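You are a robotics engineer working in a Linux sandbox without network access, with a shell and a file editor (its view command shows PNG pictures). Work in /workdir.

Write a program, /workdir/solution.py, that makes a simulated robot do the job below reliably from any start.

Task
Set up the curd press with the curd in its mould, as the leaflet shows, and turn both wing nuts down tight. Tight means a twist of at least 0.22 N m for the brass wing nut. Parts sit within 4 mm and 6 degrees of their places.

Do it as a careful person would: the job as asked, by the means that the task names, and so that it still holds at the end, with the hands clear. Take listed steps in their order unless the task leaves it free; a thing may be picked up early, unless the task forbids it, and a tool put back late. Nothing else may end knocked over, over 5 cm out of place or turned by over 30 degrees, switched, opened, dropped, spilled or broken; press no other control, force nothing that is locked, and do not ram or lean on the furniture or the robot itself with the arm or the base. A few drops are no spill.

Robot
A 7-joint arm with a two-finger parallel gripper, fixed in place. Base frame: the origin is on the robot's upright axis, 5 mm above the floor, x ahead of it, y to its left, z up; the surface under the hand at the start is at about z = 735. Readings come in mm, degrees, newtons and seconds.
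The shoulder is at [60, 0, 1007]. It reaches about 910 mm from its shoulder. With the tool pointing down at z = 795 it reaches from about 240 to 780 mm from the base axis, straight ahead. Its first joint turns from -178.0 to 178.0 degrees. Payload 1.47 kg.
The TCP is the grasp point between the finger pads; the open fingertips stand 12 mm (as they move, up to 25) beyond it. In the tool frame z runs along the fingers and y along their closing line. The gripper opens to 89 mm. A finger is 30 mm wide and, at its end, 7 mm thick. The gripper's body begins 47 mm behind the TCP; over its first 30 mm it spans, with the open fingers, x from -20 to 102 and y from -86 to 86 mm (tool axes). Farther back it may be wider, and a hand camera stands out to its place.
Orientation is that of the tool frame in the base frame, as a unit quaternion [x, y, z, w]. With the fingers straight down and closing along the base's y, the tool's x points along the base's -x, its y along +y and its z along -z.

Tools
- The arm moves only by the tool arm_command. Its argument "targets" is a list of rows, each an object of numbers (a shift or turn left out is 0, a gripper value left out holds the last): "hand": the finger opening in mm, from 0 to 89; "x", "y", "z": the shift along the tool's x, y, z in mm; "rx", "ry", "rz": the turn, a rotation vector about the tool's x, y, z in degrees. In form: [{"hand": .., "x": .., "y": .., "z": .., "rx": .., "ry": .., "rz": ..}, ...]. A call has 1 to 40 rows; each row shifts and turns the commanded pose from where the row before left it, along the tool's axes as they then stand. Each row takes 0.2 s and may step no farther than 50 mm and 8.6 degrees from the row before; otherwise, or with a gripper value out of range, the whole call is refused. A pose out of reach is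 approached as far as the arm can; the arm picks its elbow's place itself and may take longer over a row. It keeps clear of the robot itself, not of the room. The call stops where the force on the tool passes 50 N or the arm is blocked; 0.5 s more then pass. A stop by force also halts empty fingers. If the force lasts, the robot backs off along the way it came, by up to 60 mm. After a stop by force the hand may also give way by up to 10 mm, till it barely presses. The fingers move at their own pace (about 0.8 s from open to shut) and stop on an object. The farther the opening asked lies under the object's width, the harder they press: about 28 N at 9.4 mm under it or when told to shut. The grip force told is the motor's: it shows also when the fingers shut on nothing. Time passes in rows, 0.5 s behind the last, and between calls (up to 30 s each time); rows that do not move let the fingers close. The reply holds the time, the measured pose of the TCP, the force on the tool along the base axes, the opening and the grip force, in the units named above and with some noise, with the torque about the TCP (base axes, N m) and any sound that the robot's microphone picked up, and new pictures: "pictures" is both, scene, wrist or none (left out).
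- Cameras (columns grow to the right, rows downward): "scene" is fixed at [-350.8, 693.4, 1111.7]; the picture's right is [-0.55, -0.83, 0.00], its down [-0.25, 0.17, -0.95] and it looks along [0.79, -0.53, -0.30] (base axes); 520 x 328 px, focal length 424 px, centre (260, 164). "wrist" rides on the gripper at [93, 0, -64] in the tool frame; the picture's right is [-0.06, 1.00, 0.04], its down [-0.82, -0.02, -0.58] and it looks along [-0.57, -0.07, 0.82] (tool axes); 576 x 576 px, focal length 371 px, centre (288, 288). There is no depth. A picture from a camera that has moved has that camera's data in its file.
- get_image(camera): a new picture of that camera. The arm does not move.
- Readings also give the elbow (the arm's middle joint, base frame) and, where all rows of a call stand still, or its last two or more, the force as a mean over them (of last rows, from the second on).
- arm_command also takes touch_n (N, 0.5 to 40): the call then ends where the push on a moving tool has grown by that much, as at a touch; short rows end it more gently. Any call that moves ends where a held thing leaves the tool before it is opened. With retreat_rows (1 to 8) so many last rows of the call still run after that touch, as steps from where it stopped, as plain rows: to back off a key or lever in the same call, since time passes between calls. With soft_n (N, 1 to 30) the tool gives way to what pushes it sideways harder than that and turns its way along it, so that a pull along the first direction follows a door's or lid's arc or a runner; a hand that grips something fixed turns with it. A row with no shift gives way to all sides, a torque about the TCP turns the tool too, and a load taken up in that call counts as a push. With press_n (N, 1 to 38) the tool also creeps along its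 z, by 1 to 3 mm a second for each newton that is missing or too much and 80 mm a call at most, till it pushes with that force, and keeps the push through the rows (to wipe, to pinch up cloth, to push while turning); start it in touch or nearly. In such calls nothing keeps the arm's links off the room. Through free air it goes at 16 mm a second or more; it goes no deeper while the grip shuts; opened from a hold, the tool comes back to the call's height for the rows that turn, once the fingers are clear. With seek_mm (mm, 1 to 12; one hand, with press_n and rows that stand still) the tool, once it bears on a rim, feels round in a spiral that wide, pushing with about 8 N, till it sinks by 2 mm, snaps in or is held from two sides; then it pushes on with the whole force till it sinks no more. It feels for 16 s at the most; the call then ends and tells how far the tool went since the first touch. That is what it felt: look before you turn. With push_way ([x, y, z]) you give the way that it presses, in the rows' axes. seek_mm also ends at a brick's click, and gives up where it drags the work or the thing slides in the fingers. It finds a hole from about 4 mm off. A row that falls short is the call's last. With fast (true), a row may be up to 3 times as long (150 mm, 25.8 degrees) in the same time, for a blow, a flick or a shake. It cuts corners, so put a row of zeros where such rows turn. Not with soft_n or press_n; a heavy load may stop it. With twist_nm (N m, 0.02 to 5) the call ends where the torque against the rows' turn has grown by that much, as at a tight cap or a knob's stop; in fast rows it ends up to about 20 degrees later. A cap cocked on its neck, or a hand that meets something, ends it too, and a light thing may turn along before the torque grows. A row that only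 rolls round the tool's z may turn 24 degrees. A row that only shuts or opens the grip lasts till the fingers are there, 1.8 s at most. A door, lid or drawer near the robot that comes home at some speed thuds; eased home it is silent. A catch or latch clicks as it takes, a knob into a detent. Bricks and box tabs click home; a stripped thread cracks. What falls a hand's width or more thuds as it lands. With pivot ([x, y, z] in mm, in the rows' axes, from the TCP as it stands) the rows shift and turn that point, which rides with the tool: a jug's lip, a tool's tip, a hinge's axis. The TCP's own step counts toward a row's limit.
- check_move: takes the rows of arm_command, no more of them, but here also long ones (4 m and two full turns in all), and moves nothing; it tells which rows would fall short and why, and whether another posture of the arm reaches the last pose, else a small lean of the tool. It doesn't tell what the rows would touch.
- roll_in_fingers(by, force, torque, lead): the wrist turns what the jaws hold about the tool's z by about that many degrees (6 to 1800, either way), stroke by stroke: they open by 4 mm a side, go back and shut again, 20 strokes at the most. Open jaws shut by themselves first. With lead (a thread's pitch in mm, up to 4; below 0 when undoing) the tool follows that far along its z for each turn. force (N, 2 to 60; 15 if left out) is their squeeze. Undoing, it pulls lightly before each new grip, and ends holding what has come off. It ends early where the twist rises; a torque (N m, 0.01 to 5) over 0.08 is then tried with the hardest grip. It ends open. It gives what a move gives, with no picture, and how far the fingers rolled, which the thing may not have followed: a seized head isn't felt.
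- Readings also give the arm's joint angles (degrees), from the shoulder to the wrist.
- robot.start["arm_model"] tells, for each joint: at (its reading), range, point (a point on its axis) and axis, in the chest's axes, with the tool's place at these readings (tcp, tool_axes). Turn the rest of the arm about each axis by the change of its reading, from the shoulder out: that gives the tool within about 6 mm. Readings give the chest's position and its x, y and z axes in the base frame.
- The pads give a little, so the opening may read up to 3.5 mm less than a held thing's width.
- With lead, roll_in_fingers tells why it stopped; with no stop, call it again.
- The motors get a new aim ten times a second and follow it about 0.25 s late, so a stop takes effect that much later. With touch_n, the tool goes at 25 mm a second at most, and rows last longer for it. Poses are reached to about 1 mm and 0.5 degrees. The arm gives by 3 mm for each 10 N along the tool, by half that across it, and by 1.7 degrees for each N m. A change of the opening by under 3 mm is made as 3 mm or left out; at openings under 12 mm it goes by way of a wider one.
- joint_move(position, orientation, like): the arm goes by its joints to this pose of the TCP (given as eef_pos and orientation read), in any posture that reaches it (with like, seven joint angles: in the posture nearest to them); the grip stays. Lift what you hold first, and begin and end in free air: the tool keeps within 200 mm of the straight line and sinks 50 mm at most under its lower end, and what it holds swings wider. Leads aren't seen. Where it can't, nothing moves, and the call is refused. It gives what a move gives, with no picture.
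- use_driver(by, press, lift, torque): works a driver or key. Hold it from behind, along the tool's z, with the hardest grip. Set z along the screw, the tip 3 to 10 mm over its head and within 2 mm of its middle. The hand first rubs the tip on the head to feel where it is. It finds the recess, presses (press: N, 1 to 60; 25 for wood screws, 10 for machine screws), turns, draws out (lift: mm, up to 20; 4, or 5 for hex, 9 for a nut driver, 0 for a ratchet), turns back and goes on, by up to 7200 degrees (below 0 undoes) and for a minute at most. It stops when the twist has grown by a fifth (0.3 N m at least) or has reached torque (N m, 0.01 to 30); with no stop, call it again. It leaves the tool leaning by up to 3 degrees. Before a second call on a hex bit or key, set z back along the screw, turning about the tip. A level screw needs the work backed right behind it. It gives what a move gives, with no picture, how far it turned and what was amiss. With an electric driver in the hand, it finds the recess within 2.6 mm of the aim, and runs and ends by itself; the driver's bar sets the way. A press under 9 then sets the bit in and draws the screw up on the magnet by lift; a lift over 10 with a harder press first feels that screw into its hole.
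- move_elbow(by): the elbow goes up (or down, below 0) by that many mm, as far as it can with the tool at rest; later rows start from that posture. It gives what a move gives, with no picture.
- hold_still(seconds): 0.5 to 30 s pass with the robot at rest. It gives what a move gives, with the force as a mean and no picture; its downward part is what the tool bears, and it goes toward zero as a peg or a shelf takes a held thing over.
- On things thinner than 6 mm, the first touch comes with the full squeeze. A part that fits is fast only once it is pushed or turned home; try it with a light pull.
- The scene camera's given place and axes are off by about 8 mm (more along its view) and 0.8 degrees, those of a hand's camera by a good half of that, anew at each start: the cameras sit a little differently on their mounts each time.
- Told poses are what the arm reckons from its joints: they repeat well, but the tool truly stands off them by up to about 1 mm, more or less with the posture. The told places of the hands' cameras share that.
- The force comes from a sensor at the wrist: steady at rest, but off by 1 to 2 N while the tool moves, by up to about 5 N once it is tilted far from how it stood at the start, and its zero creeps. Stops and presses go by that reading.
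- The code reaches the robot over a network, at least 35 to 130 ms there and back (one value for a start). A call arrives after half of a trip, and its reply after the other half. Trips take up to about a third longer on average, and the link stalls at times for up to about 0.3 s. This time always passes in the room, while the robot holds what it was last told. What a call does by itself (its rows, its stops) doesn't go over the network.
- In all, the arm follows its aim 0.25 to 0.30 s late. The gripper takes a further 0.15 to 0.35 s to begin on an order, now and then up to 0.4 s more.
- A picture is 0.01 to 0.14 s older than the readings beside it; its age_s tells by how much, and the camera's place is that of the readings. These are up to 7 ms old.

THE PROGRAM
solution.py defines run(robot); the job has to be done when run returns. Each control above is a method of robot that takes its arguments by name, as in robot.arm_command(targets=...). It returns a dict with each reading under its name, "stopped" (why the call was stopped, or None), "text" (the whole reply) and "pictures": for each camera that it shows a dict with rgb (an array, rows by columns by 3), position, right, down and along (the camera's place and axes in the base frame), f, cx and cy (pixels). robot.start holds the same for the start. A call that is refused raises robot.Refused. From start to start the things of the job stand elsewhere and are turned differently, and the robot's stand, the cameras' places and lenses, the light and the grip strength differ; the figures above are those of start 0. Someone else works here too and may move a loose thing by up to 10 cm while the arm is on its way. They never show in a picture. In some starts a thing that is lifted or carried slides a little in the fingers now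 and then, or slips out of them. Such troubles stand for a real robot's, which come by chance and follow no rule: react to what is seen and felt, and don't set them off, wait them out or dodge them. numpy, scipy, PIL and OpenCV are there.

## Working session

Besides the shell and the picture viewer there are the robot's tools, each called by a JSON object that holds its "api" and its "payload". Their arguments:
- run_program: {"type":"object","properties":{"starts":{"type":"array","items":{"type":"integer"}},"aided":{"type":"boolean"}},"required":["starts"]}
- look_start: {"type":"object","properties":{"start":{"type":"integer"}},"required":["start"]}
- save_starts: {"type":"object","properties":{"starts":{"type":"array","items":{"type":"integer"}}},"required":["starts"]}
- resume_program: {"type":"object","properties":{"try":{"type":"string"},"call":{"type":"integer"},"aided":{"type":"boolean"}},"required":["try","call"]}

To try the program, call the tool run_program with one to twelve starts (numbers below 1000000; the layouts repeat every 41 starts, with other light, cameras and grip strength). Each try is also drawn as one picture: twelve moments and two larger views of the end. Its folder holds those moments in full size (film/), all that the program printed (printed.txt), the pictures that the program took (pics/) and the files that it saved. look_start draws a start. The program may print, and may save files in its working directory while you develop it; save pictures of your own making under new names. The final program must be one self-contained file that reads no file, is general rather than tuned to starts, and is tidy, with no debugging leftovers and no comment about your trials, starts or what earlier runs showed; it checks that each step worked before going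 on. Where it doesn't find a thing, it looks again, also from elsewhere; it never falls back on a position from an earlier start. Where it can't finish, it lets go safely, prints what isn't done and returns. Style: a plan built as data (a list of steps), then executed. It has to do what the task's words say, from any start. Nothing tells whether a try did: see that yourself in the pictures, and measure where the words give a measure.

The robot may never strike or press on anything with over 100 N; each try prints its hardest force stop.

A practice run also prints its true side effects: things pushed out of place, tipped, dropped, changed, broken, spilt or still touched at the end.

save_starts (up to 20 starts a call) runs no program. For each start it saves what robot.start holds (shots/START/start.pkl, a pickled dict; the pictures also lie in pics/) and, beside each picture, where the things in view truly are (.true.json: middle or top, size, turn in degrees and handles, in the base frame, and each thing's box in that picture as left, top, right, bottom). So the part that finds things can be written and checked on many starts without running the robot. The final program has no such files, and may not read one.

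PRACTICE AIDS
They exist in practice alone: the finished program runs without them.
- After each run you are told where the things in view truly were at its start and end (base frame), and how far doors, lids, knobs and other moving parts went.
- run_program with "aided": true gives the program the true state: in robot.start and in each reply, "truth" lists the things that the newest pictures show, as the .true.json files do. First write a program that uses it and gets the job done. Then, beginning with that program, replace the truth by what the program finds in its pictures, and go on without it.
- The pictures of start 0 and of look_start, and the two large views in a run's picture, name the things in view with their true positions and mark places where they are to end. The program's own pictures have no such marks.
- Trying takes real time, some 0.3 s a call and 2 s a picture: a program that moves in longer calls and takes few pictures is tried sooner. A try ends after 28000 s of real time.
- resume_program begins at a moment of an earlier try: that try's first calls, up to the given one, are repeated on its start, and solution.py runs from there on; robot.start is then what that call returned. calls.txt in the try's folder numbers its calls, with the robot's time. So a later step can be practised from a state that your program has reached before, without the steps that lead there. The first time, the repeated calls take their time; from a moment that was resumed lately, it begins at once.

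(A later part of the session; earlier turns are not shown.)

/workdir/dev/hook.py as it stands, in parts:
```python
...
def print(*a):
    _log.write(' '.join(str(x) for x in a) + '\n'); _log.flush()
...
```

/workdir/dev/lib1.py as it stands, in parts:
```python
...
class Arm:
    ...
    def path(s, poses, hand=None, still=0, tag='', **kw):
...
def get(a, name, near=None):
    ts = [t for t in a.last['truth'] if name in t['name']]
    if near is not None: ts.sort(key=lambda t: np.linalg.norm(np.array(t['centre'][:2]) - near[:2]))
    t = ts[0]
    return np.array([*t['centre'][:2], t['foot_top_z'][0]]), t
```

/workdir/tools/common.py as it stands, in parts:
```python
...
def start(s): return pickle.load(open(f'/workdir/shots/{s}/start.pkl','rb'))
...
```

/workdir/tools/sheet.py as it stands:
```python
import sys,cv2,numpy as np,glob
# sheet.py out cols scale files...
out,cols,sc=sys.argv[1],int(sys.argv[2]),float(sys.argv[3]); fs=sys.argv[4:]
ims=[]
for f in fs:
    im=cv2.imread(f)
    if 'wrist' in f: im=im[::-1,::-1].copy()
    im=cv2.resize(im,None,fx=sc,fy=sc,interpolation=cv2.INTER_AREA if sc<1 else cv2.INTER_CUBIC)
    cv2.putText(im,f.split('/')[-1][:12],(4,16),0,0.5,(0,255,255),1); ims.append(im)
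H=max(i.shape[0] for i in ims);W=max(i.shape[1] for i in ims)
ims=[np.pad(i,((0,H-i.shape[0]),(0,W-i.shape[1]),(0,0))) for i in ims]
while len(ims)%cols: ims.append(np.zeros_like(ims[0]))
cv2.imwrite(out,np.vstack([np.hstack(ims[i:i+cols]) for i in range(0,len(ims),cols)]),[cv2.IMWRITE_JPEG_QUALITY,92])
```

```bash
cd /workdir; ls runs; cat runs/012*/log.txt | cut -c1-170; df -h . | tail -1
```

```text
002_start1
005_start0
006_start0
007_start0
008_start0
009_start0
010_start0
011_start0
012_start1
012_start11
012_start14
012_start16
012_start2
012_start20
012_start22
012_start23
012_start4
012_start6
012_start7
012_start8
  #1 t0.8 [198.1, 352.1, 1110.1] F [0.0, -0.2, -0.2] Tz 0.0 gap 88.8 0.0 [66, -18, 1, 112, 0, 86, -112]   
  #2 t9.3 [437.9, -241.2, 1119.4] F [-0.2, 0.3, -0.2] Tz -0.02 gap 88.8 0.0 [-12, -34, -16, 138, -18, 37, 11]   
  #3 t10.1 [427.9, -258.6, 1119.7] F [0.1, 0.1, -0.2] Tz -0.02 gap 88.8 0.0 [-15, -35, -17, 139, -19, 35, 13] {'pictures': 'wrist'}  
  #4 t11.7 [499.6, -100.1, 1119.4] F [-0.3, 0.1, -0.2] Tz 0.01 gap 88.8 0.2 [0, -33, -11, 138, -13, 35, 10] {'pictures': 'wrist'}  
  #5 t13.3 [504.0, 69.6, 1120.6] F [-0.1, 0.6, 0.3] Tz -0.05 gap 88.8 0.0 [15, -33, -5, 139, -6, 34, 4] {'pictures': 'wrist'}  
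  #6 t15.0 [445.9, 232.4, 1119.4] F [0.1, 0.5, -0.3] Tz -0.03 gap 88.8 0.0 [31, -33, 0, 139, 0, 33, 0] {'pictures': 'wrist'}  
  #7 t16.7 [330.6, 359.0, 1120.6] F [0.0, -0.2, -0.1] Tz 0.0 gap 88.8 0.1 [46, -33, 6, 139, 6, 34, -5] {'pictures': 'wrist'}  
  #8 t18.3 [176.5, 434.4, 1119.9] F [0.2, 0.5, 0.1] Tz 0.01 gap 88.8 0.1 [60, -34, 12, 139, 13, 34, -10] {'pictures': 'wrist'}  
  #9 t19.9 [5.8, 445.6, 1120.6] F [0.3, -0.3, 0.2] Tz 0.02 gap 88.8 0.0 [76, -35, 17, 139, 19, 35, -14] {'pictures': 'wrist'}  
  #10 t24.7 [469.6, 327.4, 1106.9] F [0.1, -0.1, 0.1] Tz 0.0 gap 88.8 0.0 [52, 11, -16, 80, 3, 89, -148] {'pictures': 'wrist'}  
  #11 t27.9 [547.8, 272.6, 1107.2] F [0.0, 0.1, -0.3] Tz 0.02 gap 88.8 0.0 [42, 19, -28, 73, 29, 92, -98] {'pictures': 'wrist'}  
  #12 t31.9 [418.6, 218.1, 1084.2] F [0.1, 0.5, -0.4] Tz -0.02 gap 88.8 0.1 [36, -39, -4, 149, -2, 30, -1] {'pictures': 'wrist'}  
  #13 t36.1 [461.8, 323.2, 1107.7] F [0.2, 0.0, -0.3] Tz -0.01 gap 88.8 0.1 [24, 8, 26, 86, -23, 88, 97] {'pictures': 'wrist'}  
  #14 t39.3 [472.8, 281.9, 1107.7] F [-0.1, 0.3, -0.2] Tz 0.01 gap 88.8 0.0 [17, 5, 18, 88, -2, 87, 151] {'pictures': 'wrist'}  
cpu 0.704083824
  #1 t1.0 [411.9, 339.4, 1109.5] F [-0.1, 0.0, -0.7] Tz 0.0 gap 88.9 0.1 [42, 2, 2, 90, 0, 86, -136]   
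  #2 t9.6 [429.2, -259.0, 1119.4] F [-1.2, 0.3, 0.5] Tz 0.05 gap 88.9 0.0 [-20, -34, -12, 139, -13, 34, 10] {'pictures': 'wrist'}  
  #3 t11.4 [498.4, -99.7, 1119.8] F [-1.4, 0.7, -0.3] Tz -0.03 gap 88.9 0.1 [-5, -33, -6, 139, -7, 34, 5] {'pictures': 'wrist'}  
  #4 t13.2 [504.3, 69.8, 1119.8] F [-1.2, 0.3, -1.0] Tz -0.05 gap 88.9 0.0 [9, -33, 0, 139, 0, 34, 0] {'pictures': 'wrist'}  
  #5 t14.8 [445.8, 232.1, 1119.2] F [-0.8, 0.6, -1.3] Tz -0.08 gap 88.9 0.0 [24, -33, 6, 139, 6, 33, -4] {'pictures': 'wrist'}  
  #6 t16.4 [329.7, 357.8, 1121.3] F [-0.7, 0.6, -1.3] Tz -0.08 gap 88.9 0.0 [39, -34, 11, 139, 13, 35, -10] {'pictures': 'wrist'}  
  #7 t18.9 [177.6, 434.5, 1119.1] F [0.0, 0.1, -1.1] Tz -0.01 gap 88.9 0.0 [54, -35, 17, 139, 20, 35, -14] {'pictures': 'wrist'}  
  #8 t20.5 [4.6, 445.7, 1120.0] F [0.5, 0.0, -1.0] Tz 0.04 gap 88.9 0.1 [70, -36, 22, 138, 25, 37, -19] {'pictures': 'wrist'}  
  #9 t26.3 [343.3, 408.8, 1106.0] F [-0.1, -0.2, -0.2] Tz 0.0 gap 88.9 0.1 [59, 4, -5, 88, 0, 86, -146] {'pictures': 'wrist'}  
  #10 t29.6 [432.4, 379.8, 1106.5] F [0.5, -0.2, -0.2] Tz 0.02 gap 88.9 0.0 [47, 11, -13, 81, 22, 89, -96] {'pictures': 'wrist'}  
  #11 t33.6 [326.1, 290.6, 1085.1] F [-0.3, 0.2, -1.2] Tz -0.05 gap 88.9 0.0 [41, -45, 4, 152, 10, 33, -12] {'pictures': 'wrist'}  
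  #12 t37.9 [336.9, 404.8, 1106.9] F [-0.6, 0.3, 0.1] Tz 0.0 gap 88.9 0.0 [15, 4, 51, 92, -22, 87, 98] {'pictures': 'wrist'}  
  #13 t41.1 [359.0, 366.7, 1108.0] F [-0.1, 0.2, 0.0] Tz 0.0 gap 88.9 0.0 [8, 0, 42, 94, 0, 86, 149] {'pictures': 'wrist'}  
cpu 0.748794855
  #1 t1.0 [524.1, -15.5, 1110.2] F [-0.1, 0.0, 0.5] Tz 0.0 gap 88.8 0.1 [96, -30, -75, 94, -29, 93, -158]   
  #2 t3.2 [513.1, -83.7, 1111.7] F [-0.3, 0.1, 0.3] Tz 0.0 gap 88.8 0.0 [124, -89, -33, 100, -88, 139, -175] {'pictures': 'wrist'}  
  #3 t4.0 [512.9, -83.3, 1112.0] F [-0.1, 0.1, 0.2] Tz -0.01 gap 88.8 0.1 [124, -89, -33, 100, -88, 139, -175] {'pictures': 'wrist'}  
  #4 t4.8 [512.8, -83.2, 1112.1] F [-0.1, 0.0, 0.3] Tz -0.01 gap 88.8 0.1 [124, -89, -33, 100, -88, 139, -175] {'pictures': 'wrist'}  
  #5 t5.6 [512.8, -83.1, 1111.0] F [-0.2, 0.2, 0.2] Tz -0.01 gap 88.8 0.0 [124, -89, -33, 100, -87, 139, -175] {'pictures': 'wrist'}  
  #6 t6.4 [512.6, -82.1, 1109.8] F [-0.1, 0.3, -0.1] Tz -0.01 gap 88.8 0.1 [124, -89, -33, 100, -87, 139, -175] {'pictures': 'wrist'}  
  #7 t7.2 [513.0, -80.9, 1108.9] F [0.2, 0.4, 0.1] Tz -0.02 gap 88.8 0.1 [125, -90, -32, 100, -88, 140, -175] {'pictures': 'wrist'}  
  #8 t8.0 [512.2, -79.1, 1109.0] F [0.0, 0.4, 0.1] Tz -0.02 gap 88.8 0.0 [125, -90, -32, 101, -88, 140, -175]   
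  #9 t8.8 [512.2, -79.2, 1108.9] F [-0.1, 0.3, 0.0] Tz -0.02 gap 88.8 0.1 [125, -90, -32, 101, -88, 140, -175] {'pictures': 'wrist'}  
  #10 t9.6 [512.2, -79.2, 1108.9] F [-0.1, 0.4, 0.1] Tz -0.02 gap 88.8 0.0 [125, -90, -32, 101, -88, 140, -175]   
  #11 t10.4 [512.2, -79.2, 1108.9] F [-0.1, 0.4, 0.1] Tz -0.03 gap 88.8 0.0 [125, -90, -32, 101, -88, 140, -175] {'pictures': 'wrist'}  
  #12 t11.2 [512.2, -79.2, 1108.9] F [0.0, 0.4, 0.0] Tz -0.03 gap 88.8 0.0 [125, -90, -32, 101, -88, 140, -175] {'pictures': 'wrist'}  
  #13 t12.0 [512.2, -79.2, 1108.9] F [-0.1, 0.4, -0.1] Tz -0.02 gap 88.8 0.0 [125, -90, -32, 101, -88, 140, -175] {'pictures': 'wrist'}  
  #14 t12.8 [512.4, -79.3, 1107.8] F [0.1, 0.1, 0.2] Tz -0.01 gap 88.8 0.0 [125, -90, -33, 100, -87, 140, -175] {'pictures': 'wrist'}  
  #15 t14.5 [506.3, 164.2, 1106.7] F [-0.1, 0.3, -0.3] Tz 0.0 gap 88.8 0.0 [154, -80, -43, 86, -79, 137, -160] {'pictures': 'wrist'}  
cpu 0.725951301
  #1 t1.0 [442.2, -136.2, 1109.8] F [0.0, 0.1, 0.2] Tz 0.0 gap 88.8 0.1 [-104, -38, 57, 105, 32, 96, 130]   
  #2 t6.8 [428.1, -258.7, 1120.0] F [0.4, 0.3, 0.0] Tz -0.06 gap 88.8 0.1 [-62, -36, 22, 138, 26, 37, -19] {'pictures': 'wrist'}  
  #3 t8.4 [498.4, -100.8, 1119.1] F [0.3, 0.0, 0.1] Tz 0.0 gap 88.8 0.0 [-49, -38, 29, 137, 33, 40, -24] {'pictures': 'wrist'}  
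  #4 t10.3 [504.7, 70.0, 1119.8] F [0.2, 0.1, -0.2] Tz -0.01 gap 88.8 0.0 [-21, -37, 25, 138, 29, 37, -21] {'pictures': 'wrist'}  
  #5 t12.0 [445.6, 231.5, 1121.0] F [0.1, 0.0, 0.2] Tz 0.01 gap 88.8 0.0 [-6, -39, 30, 137, 35, 40, -26] {'pictures': 'wrist'}  
  #6 t13.6 [330.6, 358.9, 1120.9] F [0.1, 0.4, -0.1] Tz -0.01 gap 88.8 0.1 [8, -42, 34, 136, 42, 44, -30] {'pictures': 'wrist'}  
  #7 t16.0 [177.3, 434.5, 1120.7] F [-0.3, -0.2, 0.0] Tz -0.01 gap 88.8 0.0 [23, -45, 38, 135, 48, 48, -35] {'pictures': 'wrist'}  
  #8 t17.6 [5.0, 445.7, 1119.8] F [-0.4, 0.2, -0.1] Tz -0.04 gap 88.8 0.0 [39, -49, 42, 135, 54, 52, -39] {'pictures': 'wrist'}  
  #9 t22.8 [455.7, 62.7, 1107.0] F [-0.2, 0.3, -0.1] Tz 0.01 gap 88.8 0.0 [10, -14, -1, 109, 0, 85, -143] {'pictures': 'wrist'}  
  #10 t26.1 [497.8, -21.7, 1106.0] F [-0.3, 0.1, 0.2] Tz -0.01 gap 88.8 0.0 [-1, -7, -11, 103, 18, 86, -98] {'pictures': 'wrist'}  
  #11 t30.1 [358.4, -2.5, 1085.5] F [0.2, 0.1, 0.3] Tz 0.0 gap 88.8 0.1 [-18, -72, 10, 160, 24, 54, -24] {'pictures': 'wrist'}  
  #12 t34.3 [449.5, 64.4, 1106.9] F [0.1, 0.2, 0.2] Tz 0.0 gap 88.8 0.1 [-33, -23, 43, 112, -3, 83, 85] {'pictures': 'wrist'}  
  #13 t37.5 [437.8, 23.6, 1108.7] F [0.0, 0.3, 0.3] Tz 0.01 gap 88.8 0.1 [-46, -25, 38, 111, 15, 89, 135] {'pictures': 'wrist'}  
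cpu 0.687259692
  #1 t1.0 [378.9, 376.2, 1110.0] F [-0.1, -0.1, -0.1] Tz 0.0 gap 88.9 0.1 [48, 3, 0, 89, 0, 87, -130]   
  #2 t9.6 [428.3, -258.1, 1119.5] F [-0.1, 0.4, -0.2] Tz -0.04 gap 88.9 0.0 [-17, -34, -15, 139, -17, 35, 12] {'pictures': 'wrist'}  
  #3 t11.3 [498.7, -101.6, 1120.1] F [-0.1, 0.1, 0.0] Tz -0.02 gap 88.9 0.1 [-2, -33, -8, 139, -10, 34, 8] {'pictures': 'wrist'}  
  #4 t12.9 [504.1, 70.1, 1121.0] F [0.1, 0.0, 0.0] Tz -0.02 gap 88.9 0.0 [14, -33, -4, 139, -4, 34, 3] {'pictures': 'wrist'}  
  #5 t14.8 [444.9, 232.6, 1119.2] F [-0.1, 0.0, 0.1] Tz -0.01 gap 88.9 0.0 [28, -33, 2, 139, 2, 34, -1] {'pictures': 'wrist'}  
  #6 t16.5 [330.2, 358.8, 1120.0] F [0.2, 0.0, 0.1] Tz 0.0 gap 88.9 0.1 [44, -34, 7, 139, 9, 34, -7] {'pictures': 'wrist'}  
  #7 t18.2 [176.7, 434.7, 1120.7] F [0.2, 0.0, -0.1] Tz 0.0 gap 88.9 0.0 [58, -34, 14, 138, 15, 35, -11] {'pictures': 'wrist'}  
  #8 t19.9 [5.4, 446.5, 1120.3] F [0.2, -0.3, 0.2] Tz 0.01 gap 88.9 0.0 [73, -35, 19, 138, 23, 36, -17] {'pictures': 'wrist'}  
  #9 t24.8 [499.0, 253.3, 1109.3] F [0.1, 0.1, 0.1] Tz 0.0 gap 88.9 0.1 [47, 6, -18, 85, 2, 87, -147] {'pictures': 'wrist'}  
  #10 t28.1 [568.9, 190.4, 1106.3] F [0.1, 0.1, 0.1] Tz 0.01 gap 88.9 0.1 [37, 16, -32, 78, 28, 91, -99] {'pictures': 'wrist'}  
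  #11 t32.1 [434.0, 156.1, 1084.2] F [-0.2, 0.0, 0.1] Tz -0.01 gap 88.9 0.0 [27, -43, -5, 151, -2, 31, -1] {'pictures': 'wrist'}  
  #12 t36.5 [492.7, 253.9, 1107.3] F [0.1, 0.2, 0.1] Tz 0.0 gap 88.9 0.1 [13, 5, 28, 89, -22, 87, 97] {'pictures': 'wrist'}  
  #13 t39.8 [496.5, 209.3, 1108.2] F [0.2, 0.0, 0.1] Tz 0.01 gap 88.9 0.1 [6, 2, 20, 91, 0, 86, 150] {'pictures': 'wrist'}  
cpu 0.655036012
  #1 t0.8 [398.1, -174.1, 1109.4] F [0.2, -0.1, -0.4] Tz 0.01 gap 88.8 0.1 [-38, -18, 9, 112, 2, 86, 150]   
  #2 t6.6 [429.1, -258.7, 1120.3] F [0.3, -0.3, 0.0] Tz -0.03 gap 88.8 0.1 [-15, -34, -16, 138, -19, 35, 14] {'pictures': 'wrist'}  
  #3 t8.2 [498.8, -99.7, 1120.2] F [1.0, 0.8, -0.1] Tz -0.06 gap 88.8 0.1 [0, -33, -10, 139, -12, 34, 9] {'pictures': 'wrist'}  
  #4 t9.8 [503.5, 70.0, 1119.8] F [0.5, 1.0, -0.6] Tz -0.09 gap 88.8 0.1 [14, -33, -4, 139, -5, 34, 3] {'pictures': 'wrist'}  
  #5 t11.6 [445.6, 232.0, 1121.2] F [0.5, 1.1, -0.2] Tz -0.06 gap 88.8 0.0 [30, -33, 0, 139, 1, 33, 0] {'pictures': 'wrist'}  
  #6 t13.2 [330.2, 359.0, 1119.0] F [0.4, 1.3, -0.2] Tz -0.05 gap 88.8 0.1 [44, -33, 7, 139, 7, 33, -5] {'pictures': 'wrist'}  
  #7 t14.8 [176.6, 434.1, 1120.4] F [0.4, 1.1, -0.3] Tz 0.01 gap 88.8 0.0 [59, -34, 12, 139, 14, 35, -10] {'pictures': 'wrist'}  
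  #8 t16.6 [5.0, 446.1, 1121.5] F [0.4, 1.1, -0.1] Tz 0.04 gap 88.8 0.0 [76, -35, 17, 139, 21, 35, -15] {'pictures': 'wrist'}  
  #9 t21.4 [402.8, -39.4, 1109.0] F [-0.1, 0.1, -0.1] Tz 0.0 gap 88.8 0.1 [53, -37, -40, 116, -23, 93, -119] {'pictures': 'wrist'}  
  #10 t24.7 [416.1, -130.4, 1107.0] F [0.2, 0.9, 0.0] Tz -0.01 gap 88.8 0.2 [36, -34, -50, 114, -5, 84, -76] {'pictures': 'wrist'}  
  #11 t28.7 [289.9, -74.0, 1084.7] F [0.5, 0.5, 0.0] Tz -0.05 gap 88.8 0.1 [-11, -88, -5, 164, -5, 63, 0] {'pictures': 'wrist'}  
  #12 t32.9 [395.3, -34.4, 1106.6] F [0.1, -0.2, 0.2] Tz 0.01 gap 88.8 0.1 [-29, -30, 27, 121, -6, 85, 87] {'pictures': 'wrist'}  
  #13 t36.1 [373.1, -71.5, 1108.3] F [0.0, 0.3, -0.2] Tz 0.0 gap 88.8 0.1 [-45, -33, 22, 121, 11, 90, 136] {'pictures': 'wrist'}  
cpu 0.594696475
  #1 t0.8 [370.8, 126.1, 1109.9] F [-0.3, 0.4, 0.0] Tz 0.01 gap 88.8 0.0 [68, -34, -32, 118, -17, 91, -139]   
  #2 t9.1 [428.9, -258.3, 1120.3] F [-0.3, 0.0, 0.1] Tz 0.02 gap 88.8 0.2 [-7, -36, -23, 138, -27, 37, 19] {'pictures': 'wrist'}  
  #3 t10.7 [498.1, -100.4, 1120.3] F [0.4, 0.6, 0.1] Tz -0.07 gap 88.8 0.1 [8, -35, -17, 138, -20, 36, 15] {'pictures': 'wrist'}  
  #4 t12.4 [504.0, 70.6, 1120.5] F [0.1, 0.5, 0.4] Tz -0.06 gap 88.8 0.0 [23, -34, -12, 138, -14, 35, 10] {'pictures': 'wrist'}  
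  #5 t14.2 [444.0, 230.8, 1119.9] F [0.4, 0.0, 0.1] Tz -0.02 gap 88.8 0.0 [38, -34, -6, 139, -6, 34, 4] {'pictures': 'wrist'}  
  #6 t16.0 [330.8, 359.5, 1120.2] F [0.6, 0.1, 0.6] Tz 0.0 gap 88.8 0.1 [53, -33, 0, 139, -1, 33, 0] {'pictures': 'wrist'}  
  #7 t17.8 [177.4, 435.3, 1120.1] F [0.3, -0.1, 0.5] Tz -0.02 gap 88.8 0.0 [68, -33, 5, 139, 6, 34, -4] {'pictures': 'wrist'}  
  #8 t19.5 [4.5, 445.8, 1120.8] F [0.4, 0.0, 0.7] Tz 0.03 gap 88.8 0.0 [84, -34, 11, 139, 12, 34, -9] {'pictures': 'wrist'}  
  #9 t24.8 [369.6, 442.8, 1108.3] F [-0.4, 0.5, 0.2] Tz 0.0 gap 88.8 0.1 [71, 14, -21, 76, 5, 90, -149] {'pictures': 'wrist'}  
  #10 t28.0 [457.9, 415.3, 1106.5] F [-0.2, 0.6, 0.3] Tz 0.0 gap 88.8 0.1 [56, 23, -26, 68, 30, 94, -98] {'pictures': 'wrist'}  
  #11 t32.1 [350.4, 326.4, 1084.0] F [0.4, -0.1, 0.3] Tz -0.02 gap 88.8 0.1 [55, -35, -7, 146, -5, 28, 1] {'pictures': 'wrist'}  
  #12 t36.1 [362.5, 439.2, 1107.9] F [0.3, 0.4, 0.3] Tz -0.03 gap 88.8 0.1 [48, 11, 18, 81, -23, 89, 96] {'pictures': 'wrist'}  
  #13 t39.4 [384.4, 402.1, 1108.2] F [0.0, 0.3, 0.0] Tz 0.01 gap 88.8 0.0 [41, 8, 10, 83, -1, 88, 150] {'pictures': 'wrist'}  
cpu 0.691231116
  #1 t0.8 [372.0, 122.5, 1110.5] F [-0.1, -0.1, 0.3] Tz 0.0 gap 88.8 0.0 [68, -34, -32, 118, -17, 91, -139]   
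  #2 t9.1 [427.5, -258.4, 1120.1] F [0.6, -0.3, -0.1] Tz -0.01 gap 88.8 0.1 [-6, -36, -24, 138, -27, 37, 20] {'pictures': 'wrist'}  
  #3 t10.7 [498.2, -100.6, 1119.6] F [0.4, -0.5, 0.1] Tz 0.05 gap 88.8 0.0 [7, -35, -17, 138, -20, 36, 15] {'pictures': 'wrist'}  
  #4 t12.3 [505.3, 69.7, 1120.0] F [0.5, -0.4, 0.1] Tz 0.05 gap 88.8 0.1 [23, -33, -12, 138, -13, 35, 10] {'pictures': 'wrist'}  
  #5 t13.9 [444.3, 231.6, 1120.2] F [0.0, -0.3, 0.3] Tz 0.03 gap 88.8 0.0 [39, -33, -7, 139, -7, 34, 5] {'pictures': 'wrist'}  
  #6 t15.5 [330.4, 359.6, 1121.3] F [-0.1, -0.4, 0.1] Tz 0.03 gap 88.8 0.0 [53, -33, 0, 139, 0, 34, 0] {'pictures': 'wrist'}  
  #7 t17.3 [177.2, 434.2, 1120.5] F [0.0, -0.5, 0.0] Tz 0.01 gap 88.8 0.1 [69, -33, 4, 139, 5, 34, -4] {'pictures': 'wrist'}  
  #8 t18.9 [4.7, 445.9, 1120.4] F [-0.3, -0.4, 0.2] Tz -0.02 gap 88.8 0.0 [83, -34, 11, 139, 13, 34, -9] {'pictures': 'wrist'}  
  #9 t23.6 [404.4, 19.5, 1109.1] F [0.0, -0.3, 0.2] Tz 0.01 gap 88.8 0.1 [67, -40, -42, 116, -25, 94, -116] {'pictures': 'wrist'}  
  #10 t26.8 [434.7, -67.7, 1107.1] F [0.1, -0.2, 0.3] Tz 0.01 gap 88.8 0.1 [50, -37, -52, 114, -9, 84, -73] {'pictures': 'wrist'}  
  #11 t30.8 [299.6, -33.9, 1084.9] F [-0.1, -0.5, 0.2] Tz 0.05 gap 88.8 0.1 [2, -88, -7, 164, -9, 64, 3] {'pictures': 'wrist'}  
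  #12 t35.0 [396.2, 24.1, 1107.7] F [0.2, -0.5, -0.1] Tz 0.0 gap 88.8 0.1 [-26, -32, 32, 121, -3, 85, 84] {'pictures': 'wrist'}  
  #13 t38.3 [380.1, -17.9, 1108.2] F [0.1, -0.3, 0.0] Tz 0.01 gap 88.8 0.0 [-43, -35, 26, 121, 15, 90, 132] {'pictures': 'wrist'}  
cpu 0.788790643
  #1 t1.0 [419.6, 209.2, 1109.9] F [0.1, 0.3, -0.4] Tz 0.0 gap 88.9 0.0 [51, -12, -18, 105, -3, 85, -146]   
  #2 t9.3 [427.7, -258.3, 1119.8] F [0.2, 0.3, -0.3] Tz -0.03 gap 88.9 0.0 [-16, -34, -15, 139, -17, 35, 13] {'pictures': 'wrist'}  
  #3 t10.9 [499.1, -100.0, 1119.7] F [-0.3, 0.4, -0.8] Tz -0.02 gap 88.9 0.1 [-2, -33, -8, 139, -11, 34, 8] {'pictures': 'wrist'}  
  #4 t12.5 [504.3, 70.2, 1120.3] F [0.0, 0.0, -0.8] Tz 0.01 gap 88.9 0.1 [14, -33, -4, 139, -5, 34, 3] {'pictures': 'wrist'}  
  #5 t14.2 [445.1, 232.2, 1120.4] F [0.1, -0.2, -0.5] Tz 0.02 gap 88.9 0.0 [28, -33, 2, 139, 1, 34, 0] {'pictures': 'wrist'}  
  #6 t16.0 [330.2, 358.6, 1120.7] F [0.1, 0.2, -0.6] Tz 0.0 gap 88.9 0.1 [44, -34, 7, 139, 9, 34, -6] {'pictures': 'wrist'}  
  #7 t17.6 [176.9, 434.6, 1120.3] F [0.1, -0.1, -0.5] Tz 0.0 gap 88.9 0.1 [58, -34, 14, 139, 15, 35, -11] {'pictures': 'wrist'}  
  #8 t19.1 [4.8, 445.0, 1120.4] F [0.0, -0.2, -0.3] Tz 0.0 gap 88.9 0.0 [74, -35, 18, 138, 21, 36, -15] {'pictures': 'wrist'}  
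  #9 t24.1 [371.8, 366.2, 1106.6] F [0.1, -0.5, 0.5] Tz 0.01 gap 88.9 0.1 [63, 1, -14, 92, 0, 86, -146] {'pictures': 'wrist'}  
  #10 t27.3 [456.7, 330.6, 1105.8] F [0.4, -0.1, -0.1] Tz 0.01 gap 88.9 0.1 [50, 8, -22, 86, 23, 88, -98] {'pictures': 'wrist'}  
  #11 t31.3 [341.0, 252.2, 1085.6] F [-0.1, 0.3, -0.5] Tz -0.03 gap 88.9 0.1 [40, -49, 0, 154, 5, 36, -7] {'pictures': 'wrist'}  
  #12 t35.5 [362.9, 363.5, 1106.4] F [-0.1, 0.0, -0.1] Tz 0.01 gap 88.9 0.0 [13, -1, 46, 97, -19, 85, 96] {'pictures': 'wrist'}  
  #13 t38.7 [381.9, 323.7, 1107.9] F [-0.3, -0.1, 0.1] Tz 0.0 gap 88.9 0.0 [5, -4, 37, 98, 3, 85, 147] {'pictures': 'wrist'}  
cpu 0.726108117
  #1 t1.4 [89.2, 493.6, 1110.6] F [-0.2, -0.3, 0.0] Tz 0.01 gap 88.8 0.0 [83, 3, 3, 88, 0, 87, -93]   
  #2 t10.0 [465.9, -202.3, 1119.4] F [0.1, -0.1, -0.6] Tz 0.0 gap 88.8 0.1 [7, -35, -27, 135, -29, 42, 15]   
  #3 t11.2 [428.8, -257.9, 1120.2] F [0.0, -0.3, -0.3] Tz 0.03 gap 88.8 0.1 [0, -38, -28, 137, -33, 40, 24] {'pictures': 'wrist'}  
  #4 t13.0 [498.8, -100.8, 1119.4] F [0.1, -0.3, -0.6] Tz 0.01 gap 88.8 0.0 [15, -36, -23, 138, -27, 37, 19] {'pictures': 'wrist'}  
  #5 t14.6 [504.9, 70.7, 1120.0] F [-0.7, 0.5, -0.4] Tz -0.06 gap 88.8 0.0 [28, -34, -16, 138, -19, 36, 14] {'pictures': 'wrist'}  
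  #6 t16.3 [445.7, 231.0, 1120.6] F [-0.4, 0.0, -0.9] Tz -0.02 gap 88.8 0.0 [44, -34, -11, 139, -12, 34, 9] {'pictures': 'wrist'}  
  #7 t17.9 [330.0, 358.8, 1120.7] F [-0.4, 0.9, -0.4] Tz -0.09 gap 88.8 0.1 [60, -33, -6, 139, -6, 34, 4] {'pictures': 'wrist'}  
  #8 t19.6 [176.4, 435.0, 1119.8] F [-1.0, 0.9, 0.0] Tz -0.11 gap 88.8 0.1 [73, -33, 1, 139, 0, 33, 0] {'pictures': 'wrist'}  
  #9 t21.2 [5.9, 446.2, 1120.5] F [-0.7, 1.1, 0.2] Tz -0.06 gap 88.8 0.0 [89, -33, 6, 139, 7, 34, -5] {'pictures': 'wrist'}  
  #10 t26.3 [387.0, 384.1, 1106.4] F [-1.2, 0.3, 0.0] Tz 0.01 gap 88.8 0.1 [77, 7, -31, 86, 4, 87, -148] {'pictures': 'wrist'}  
  #11 t29.5 [474.1, 346.7, 1106.8] F [-0.2, 0.3, -0.1] Tz 0.0 gap 88.8 0.0 [66, 17, -43, 78, 31, 93, -101] {'pictures': 'wrist'}  
  #12 t33.6 [357.7, 270.5, 1084.5] F [-0.4, -0.3, -1.6] Tz 0.0 gap 88.8 0.1 [53, -44, -10, 151, -11, 32, 4] {'pictures': 'wrist'}  
  #13 t37.8 [380.5, 382.2, 1106.5] F [-0.2, -0.2, -0.2] Tz 0.03 gap 88.8 0.1 [40, 4, 20, 91, -21, 87, 97] {'pictures': 'wrist'}  
  #14 t41.0 [399.2, 341.4, 1108.5] F [0.2, 0.7, -0.5] Tz 0.0 gap 88.8 0.1 [32, 1, 12, 92, 0, 86, 150] {'pictures': 'wrist'}  
cpu 0.702207569
  #1 t1.2 [200.9, 450.6, 1110.2] F [-0.2, 0.1, 0.1] Tz -0.01 gap 88.8 0.0 [71, 0, 1, 94, 0, 86, -107]   
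  #2 t9.8 [451.0, -224.6, 1120.4] F [-0.9, -0.5, -1.1] Tz 0.07 gap 88.8 0.1 [0, -35, -23, 136, -25, 40, 13]   
  #3 t10.8 [428.2, -257.1, 1121.4] F [-0.8, 0.0, -1.0] Tz 0.04 gap 88.8 0.1 [-6, -36, -23, 138, -27, 38, 19] {'pictures': 'wrist'}  
  #4 t12.6 [499.6, -101.6, 1118.7] F [-1.0, -0.8, -1.4] Tz 0.09 gap 88.8 0.1 [7, -34, -17, 138, -20, 35, 14] {'pictures': 'wrist'}  
  #5 t14.2 [504.7, 70.8, 1119.9] F [-0.6, -1.2, -1.0] Tz 0.09 gap 88.8 0.0 [23, -34, -12, 139, -13, 35, 10] {'pictures': 'wrist'}  
  #6 t15.8 [445.5, 231.4, 1119.9] F [-0.1, -0.8, -1.4] Tz 0.05 gap 88.8 0.1 [38, -33, -6, 139, -7, 34, 5] {'pictures': 'wrist'}  
  #7 t17.6 [329.8, 359.3, 1120.0] F [-0.2, -1.0, -1.0] Tz 0.04 gap 88.8 0.1 [53, -33, 0, 139, 0, 34, 0] {'pictures': 'wrist'}  
  #8 t19.4 [176.4, 434.2, 1120.6] F [0.4, -0.6, -0.4] Tz 0.04 gap 88.8 0.2 [68, -33, 5, 139, 7, 34, -5] {'pictures': 'wrist'}  
  #9 t21.0 [6.2, 446.8, 1120.1] F [0.5, -0.9, -0.4] Tz 0.02 gap 88.8 0.0 [83, -34, 11, 139, 12, 34, -9] {'pictures': 'wrist'}  
  #10 t25.8 [505.4, 275.9, 1105.2] F [0.1, 0.3, 0.0] Tz -0.01 gap 88.8 0.0 [57, 11, -29, 81, 6, 88, -149] {'pictures': 'wrist'}  
  #11 t29.1 [577.2, 216.4, 1106.8] F [-0.1, -0.4, -0.1] Tz -0.01 gap 88.8 0.1 [44, 22, -41, 72, 33, 94, -101] {'pictures': 'wrist'}  
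  #12 t33.1 [442.8, 177.7, 1084.7] F [-0.8, -0.5, -1.4] Tz 0.0 gap 88.8 0.0 [37, -39, -12, 148, -12, 30, 5] {'pictures': 'wrist'}  
  #13 t37.3 [498.7, 277.7, 1107.5] F [-0.5, 0.1, 0.1] Tz 0.02 gap 88.8 0.0 [29, 8, 13, 85, -22, 88, 96] {'pictures': 'wrist'}  
  #14 t40.5 [504.2, 232.5, 1107.4] F [-0.2, 0.3, -0.1] Tz -0.01 gap 88.8 0.0 [22, 5, 5, 87, 0, 87, 150] {'pictures': 'wrist'}  
cpu 0.675990576
  #1 t1.1 [370.6, 126.5, 1110.2] F [-0.1, 0.1, -0.4] Tz 0.01 gap 88.8 0.0 [69, -34, -32, 118, -17, 91, -139]   
  #2 t9.4 [427.5, -258.9, 1120.5] F [-0.1, 0.2, 0.0] Tz -0.03 gap 88.8 0.0 [-6, -36, -23, 138, -27, 38, 20] {'pictures': 'wrist'}  
  #3 t11.1 [498.7, -100.3, 1119.2] F [0.0, 0.8, -0.3] Tz -0.09 gap 88.8 0.1 [8, -35, -18, 138, -21, 36, 16] {'pictures': 'wrist'}  
  #4 t12.8 [504.8, 70.8, 1120.5] F [0.8, 0.7, -0.5] Tz -0.06 gap 88.8 0.1 [23, -34, -11, 139, -13, 34, 10] {'pictures': 'wrist'}  
  #5 t14.5 [445.1, 232.0, 1120.2] F [0.5, 1.2, -0.3] Tz -0.08 gap 88.8 0.0 [38, -33, -6, 139, -7, 33, 5] {'pictures': 'wrist'}  
  #6 t16.4 [330.6, 358.9, 1119.4] F [0.7, 0.5, -0.2] Tz 0.01 gap 88.8 0.0 [53, -33, 0, 139, 0, 34, 0] {'pictures': 'wrist'}  
  #7 t18.3 [176.9, 435.1, 1120.7] F [0.4, 0.4, 0.0] Tz 0.02 gap 88.8 0.1 [68, -33, 5, 139, 6, 34, -4] {'pictures': 'wrist'}  
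  #8 t20.0 [5.0, 446.8, 1120.0] F [0.4, 0.1, 0.0] Tz 0.05 gap 88.8 0.0 [84, -34, 11, 139, 12, 34, -8] {'pictures': 'wrist'}  
  #9 t25.1 [257.4, 308.8, 1107.7] F [-0.3, 0.0, 0.0] Tz 0.0 gap 88.8 0.0 [93, -24, -28, 114, -10, 87, -133] {'pictures': 'wrist'}  
  #10 t28.4 [347.2, 281.4, 1106.5] F [-0.1, -0.2, -0.1] Tz 0.0 gap 88.8 0.1 [80, -19, -39, 110, 8, 83, -89] {'pictures': 'wrist'}  
  #11 t32.5 [239.3, 191.4, 1084.1] F [0.5, 0.1, -0.4] Tz 0.01 gap 88.8 0.0 [44, -81, 0, 164, 5, 58, -9] {'pictures': 'wrist'}  
  #12 t36.8 [249.2, 305.5, 1107.6] F [0.1, 0.2, -0.1] Tz -0.02 gap 88.8 0.1 [8, -36, 45, 117, 5, 84, 76] {'pictures': 'wrist'}  
  #13 t40.2 [273.2, 268.1, 1107.7] F [0.3, 0.2, -0.1] Tz 0.01 gap 88.8 0.0 [-9, -38, 40, 117, 23, 93, 124] {'pictures': 'wrist'}  
cpu 0.678663209
/dev/vda        252G  1.7G   80G   3% /
```

```bash
cd /workdir
python3 tools/sheet.py pics/a.jpg 4 0.7 $(ls runs/012_start8/pics/*wrist.png | sed -n '2,13p')
```

```text
(no output)
```

View /workdir/pics/a.jpg

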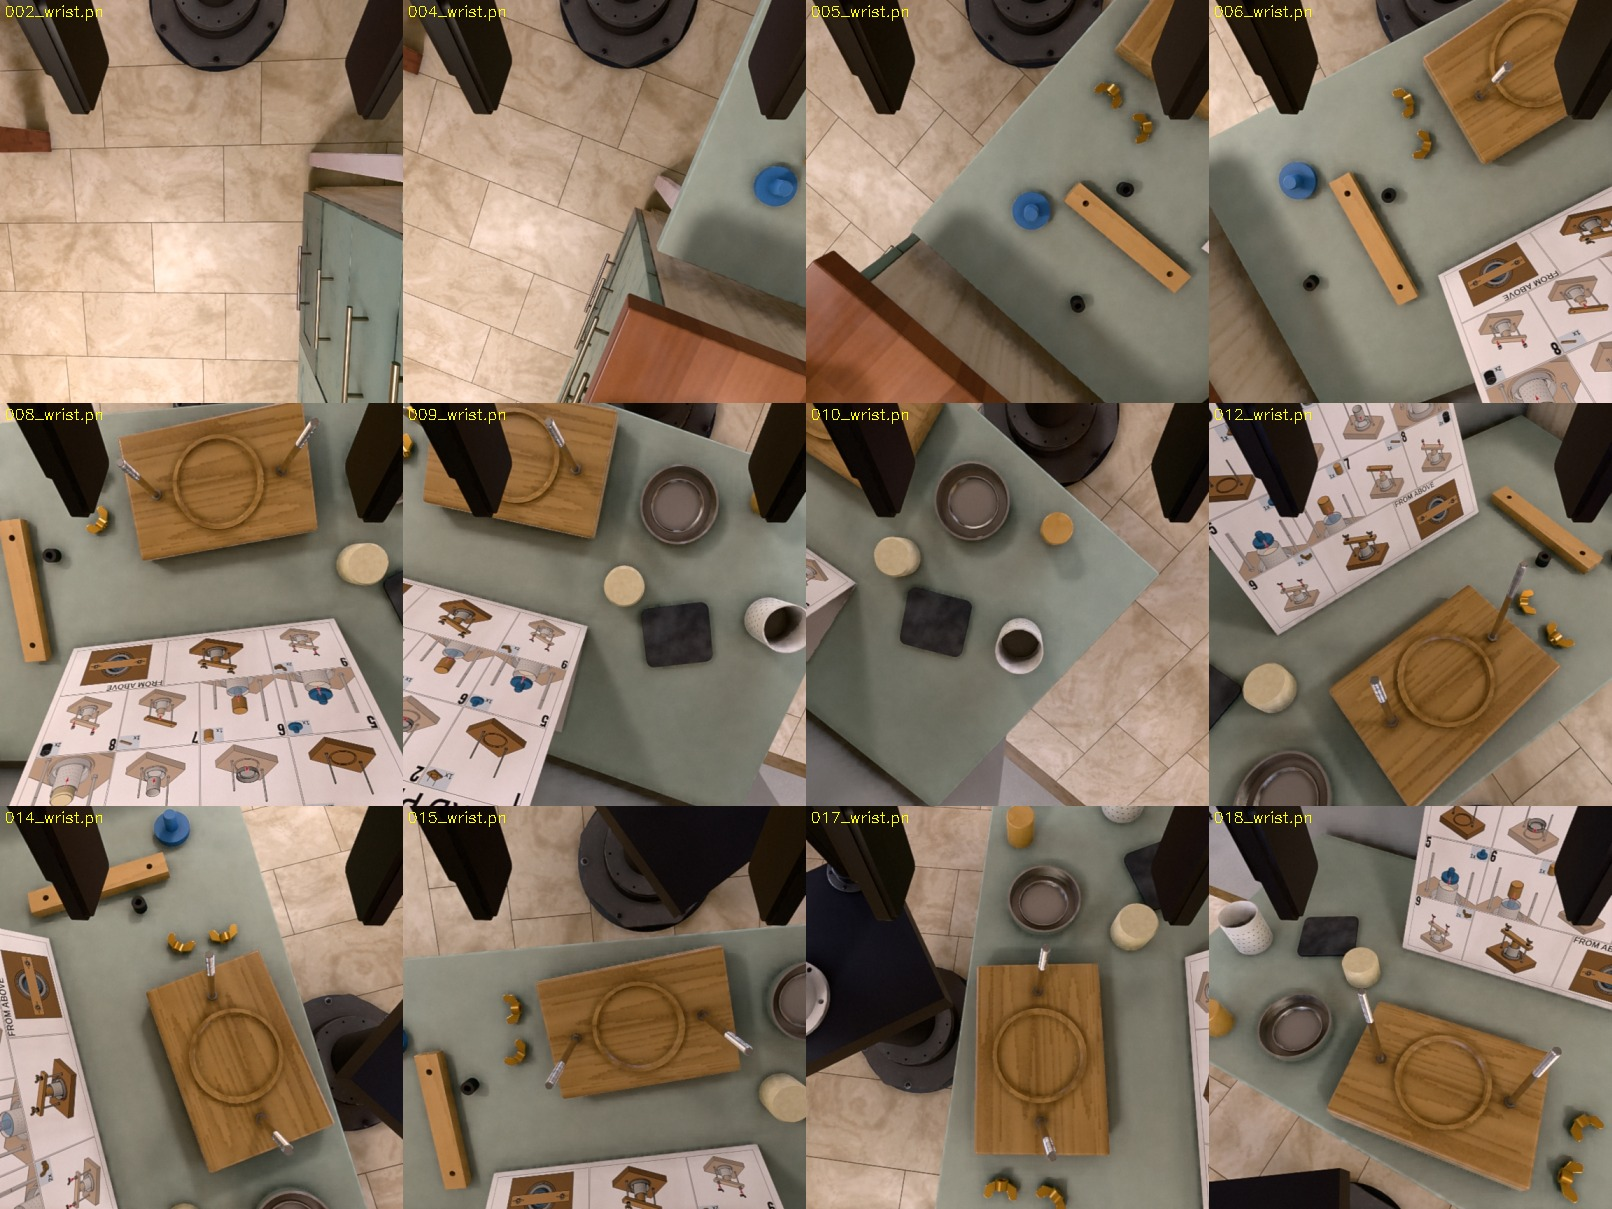

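```bash
cd /workdir; cat >> tools/common.py <<'E'
def load_run(d):
    """list of (name, kw, reply) with rgb restored"""
    pics={}
    for f in sorted(glob.glob(d+'/pics/*.png')):
        if f.endswith(('wrist.png','scene.png')):
            im=cv2.imread(f)[...,::-1].copy(); pics[int(im.astype(np.int64).sum())]=im
    out=[]; fh=open(d+'/rec.pkl','rb')
    while True:
        try: n,kw,r=pickle.load(fh)
        except EOFError: break
        for c in list(r['pictures']):
            im=pics.get(r['pictures'][c]['rgb'])
            r['pictures'][c]['rgb']=im if im is not None else np.full((576,576,3),128,np.uint8)
        out.append((n,kw,r))
    return out
E
python3 - <<'E'
import sys; sys.path.insert(0,'/workdir/tools')
from common import *
import collections
M=[];C=collections.defaultdict(list);TB=[]
def tab(rgb):
    L=np.log(rgb[::4,::4].reshape(-1,3)+6.); a=L[:,0]-L[:,1]; b=L[:,2]-L[:,1]
    m=(a+b<-0.05)&(a<0.03)&(L[:,1]>4.2)&(b>-.5); return np.median(L[m],0),m.mean()
def samp(p,T,t0):
    R=np.array([p['right'],p['down'],p['along']]).T
    for t in T:
        if 'box' not in t: continue
        X=np.array([*t['centre'][:2],t['foot_top_z'][1]])
        if 'base' in t['name']: X[2]=t['foot_top_z'][0]+40
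        if 'dish' in t['name']: X[2]=t['foot_top_z'][0]+4
        if 'nut' in t['name']: a=np.radians(t['yaw']); X=np.array(t['centre'])+15*np.array([np.cos(a),np.sin(a),0.1])
        q=(X-p['position'])@R; u=(p['f']*q[:2]/q[2]+288).astype(int)
        if 5<u.min() and u[0]<570 and u[1]<350:
            L=np.log(np.median(p['rgb'][u[1]-1:u[1]+2,u[0]-1:u[0]+2].reshape(-1,3),0)+6.)-t0; C[t['name']].append([L[0]-L[1],L[2]-L[1],L[1]])
for s in map(int,os.listdir('shots')):
    d=start(s);p=d['pictures']['wrist'];R=Rot.from_quat(d['orientation']).as_matrix()
    M.append([*(R.T@(p['position']-d['eef_pos'])),*(R.T@p['along']),*(R.T@p['right']),p['f'],p['cx'],p['cy'],*p['rgb'].shape[:2]])
    t0,fr=tab(p['rgb'])
    if fr>0.1: TB.append([t0[0]-t0[1],t0[2]-t0[1],t0[1]]); samp(p,json.load(open(f'shots/{s}/pics/000_wrist.true.json'))['things'],t0)
np.set_printoptions(precision=2,suppress=True,linewidth=200)
print(np.min(M,0));print(np.max(M,0)); print('table',np.percentile(TB,[0,10,50,90,100],axis=0).T)
for d in glob.glob('runs/012*'):
    rs=load_run(d); tt=[]
    for n,kw,r in rs[1:]:
        if 'wrist' in r['pictures']:
            t0,fr=tab(r['pictures']['wrist']['rgb'])
            if fr>.15: samp(r['pictures']['wrist'],r['truth'],t0); tt.append([t0[0]-t0[1],t0[2]-t0[1],t0[1]])
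    print(d,np.mean(tt,0),np.ptp(tt,axis=0))
for k,v in C.items(): print(k,len(v),*np.percentile(v,[5,25,50,75,95],axis=0).T)
E
```

```text
[ 84.29  -6.08 -66.9   -0.59  -0.07   0.81  -0.08   0.99  -0.1  364.6  288.   288.   576.   576.  ]
[ 95.69   6.23 -60.1   -0.44   0.07   0.9    0.1    1.     0.1  458.5  288.   288.   576.   576.  ]
table [[-0.17 -0.11 -0.05  0.01  0.02]
 [-0.39 -0.27 -0.16 -0.11 -0.07]
 [ 4.85  4.88  5.01  5.21  5.26]]
runs/012_start14 [-0.06 -0.17  4.87] [0.02 0.02 0.15]
runs/012_start6 [-0.16 -0.16  4.98] [0.08 0.06 0.18]
runs/012_start22 [ 0.01 -0.32  5.05] [0.01 0.02 0.24]
runs/012_start2 [-0.05 -0.09  4.98] [0.01 0.04 0.25]
runs/012_start7 [-0.07 -0.2   5.12] [0.02 0.05 0.33]
runs/012_start23 [-0.08 -0.17  5.28] [0.1  0.06 0.39]
runs/012_start20 [-0.06 -0.14  5.  ] [0.02 0.02 0.2 ]
runs/012_start4 [-0.04 -0.22  4.79] [0.02 0.03 0.23]
runs/012_start11 [ 0.01 -0.15  5.13] [0.02 0.04 0.36]
runs/012_start1 [ 0.01 -0.2   5.12] [0.02 0.02 0.22]
runs/012_start8 [ 0.01 -0.11  4.86] [0.02 0.03 0.2 ]
runs/012_start16 [-0.08 -0.13  5.09] [0.03 0.04 0.26]
curd press base 34 [0.29 0.33 0.34 0.39 0.43] [-0.85 -0.65 -0.56 -0.48 -0.35] [-0.54 -0.37 -0.3  -0.2  -0.13]
steel drip dish 16 [0.09 0.11 0.14 0.15 0.17] [-0.06 -0.    0.02  0.04  0.06] [-0.51 -0.37 -0.31 -0.21 -0.11]
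white mould 8 [0.15 0.18 0.22 0.23 0.24] [-0.53 -0.38 -0.33 -0.23 -0.11] [-1.55 -1.35 -1.23 -1.09 -1.  ]
small slate board 13 [0.07 0.08 0.09 0.11 0.16] [-0.13  0.01  0.03  0.05  0.09] [-1.12 -1.07 -0.84 -0.82  0.15]
round curd 6 [0.12 0.16 0.16 0.17 0.17] [-0.17 -0.16 -0.15 -0.13 -0.11] [0.06 0.12 0.28 0.33 0.36]
blue follower disc 10 [-0.69 -0.58 -0.49 -0.45 -0.38] [0.4  0.44 0.45 0.48 0.52] [-0.65 -0.35 -0.28 -0.24 -0.1 ]
brass wing nut 34 [-0.01  0.24  0.31  0.34  0.37] [-2.04 -1.61 -1.16 -0.56 -0.07] [-0.77 -0.58 -0.49 -0.16  0.12]
wooden pusher block 16 [0.25 0.28 0.32 0.34 0.38] [-0.62 -0.49 -0.44 -0.39 -0.32] [-0.13 -0.04  0.02  0.12  0.17]
black spacer 25 [-0.23  0.06  0.12  0.18  0.36] [-0.18 -0.12 -0.05  0.02  0.36] [-3.28 -3.05 -1.82 -1.35 -1.01]
pressure bar 9 [0.24 0.27 0.29 0.32 0.35] [-0.46 -0.36 -0.34 -0.3  -0.26] [-0.06 -0.03  0.05  0.08  0.13]
```

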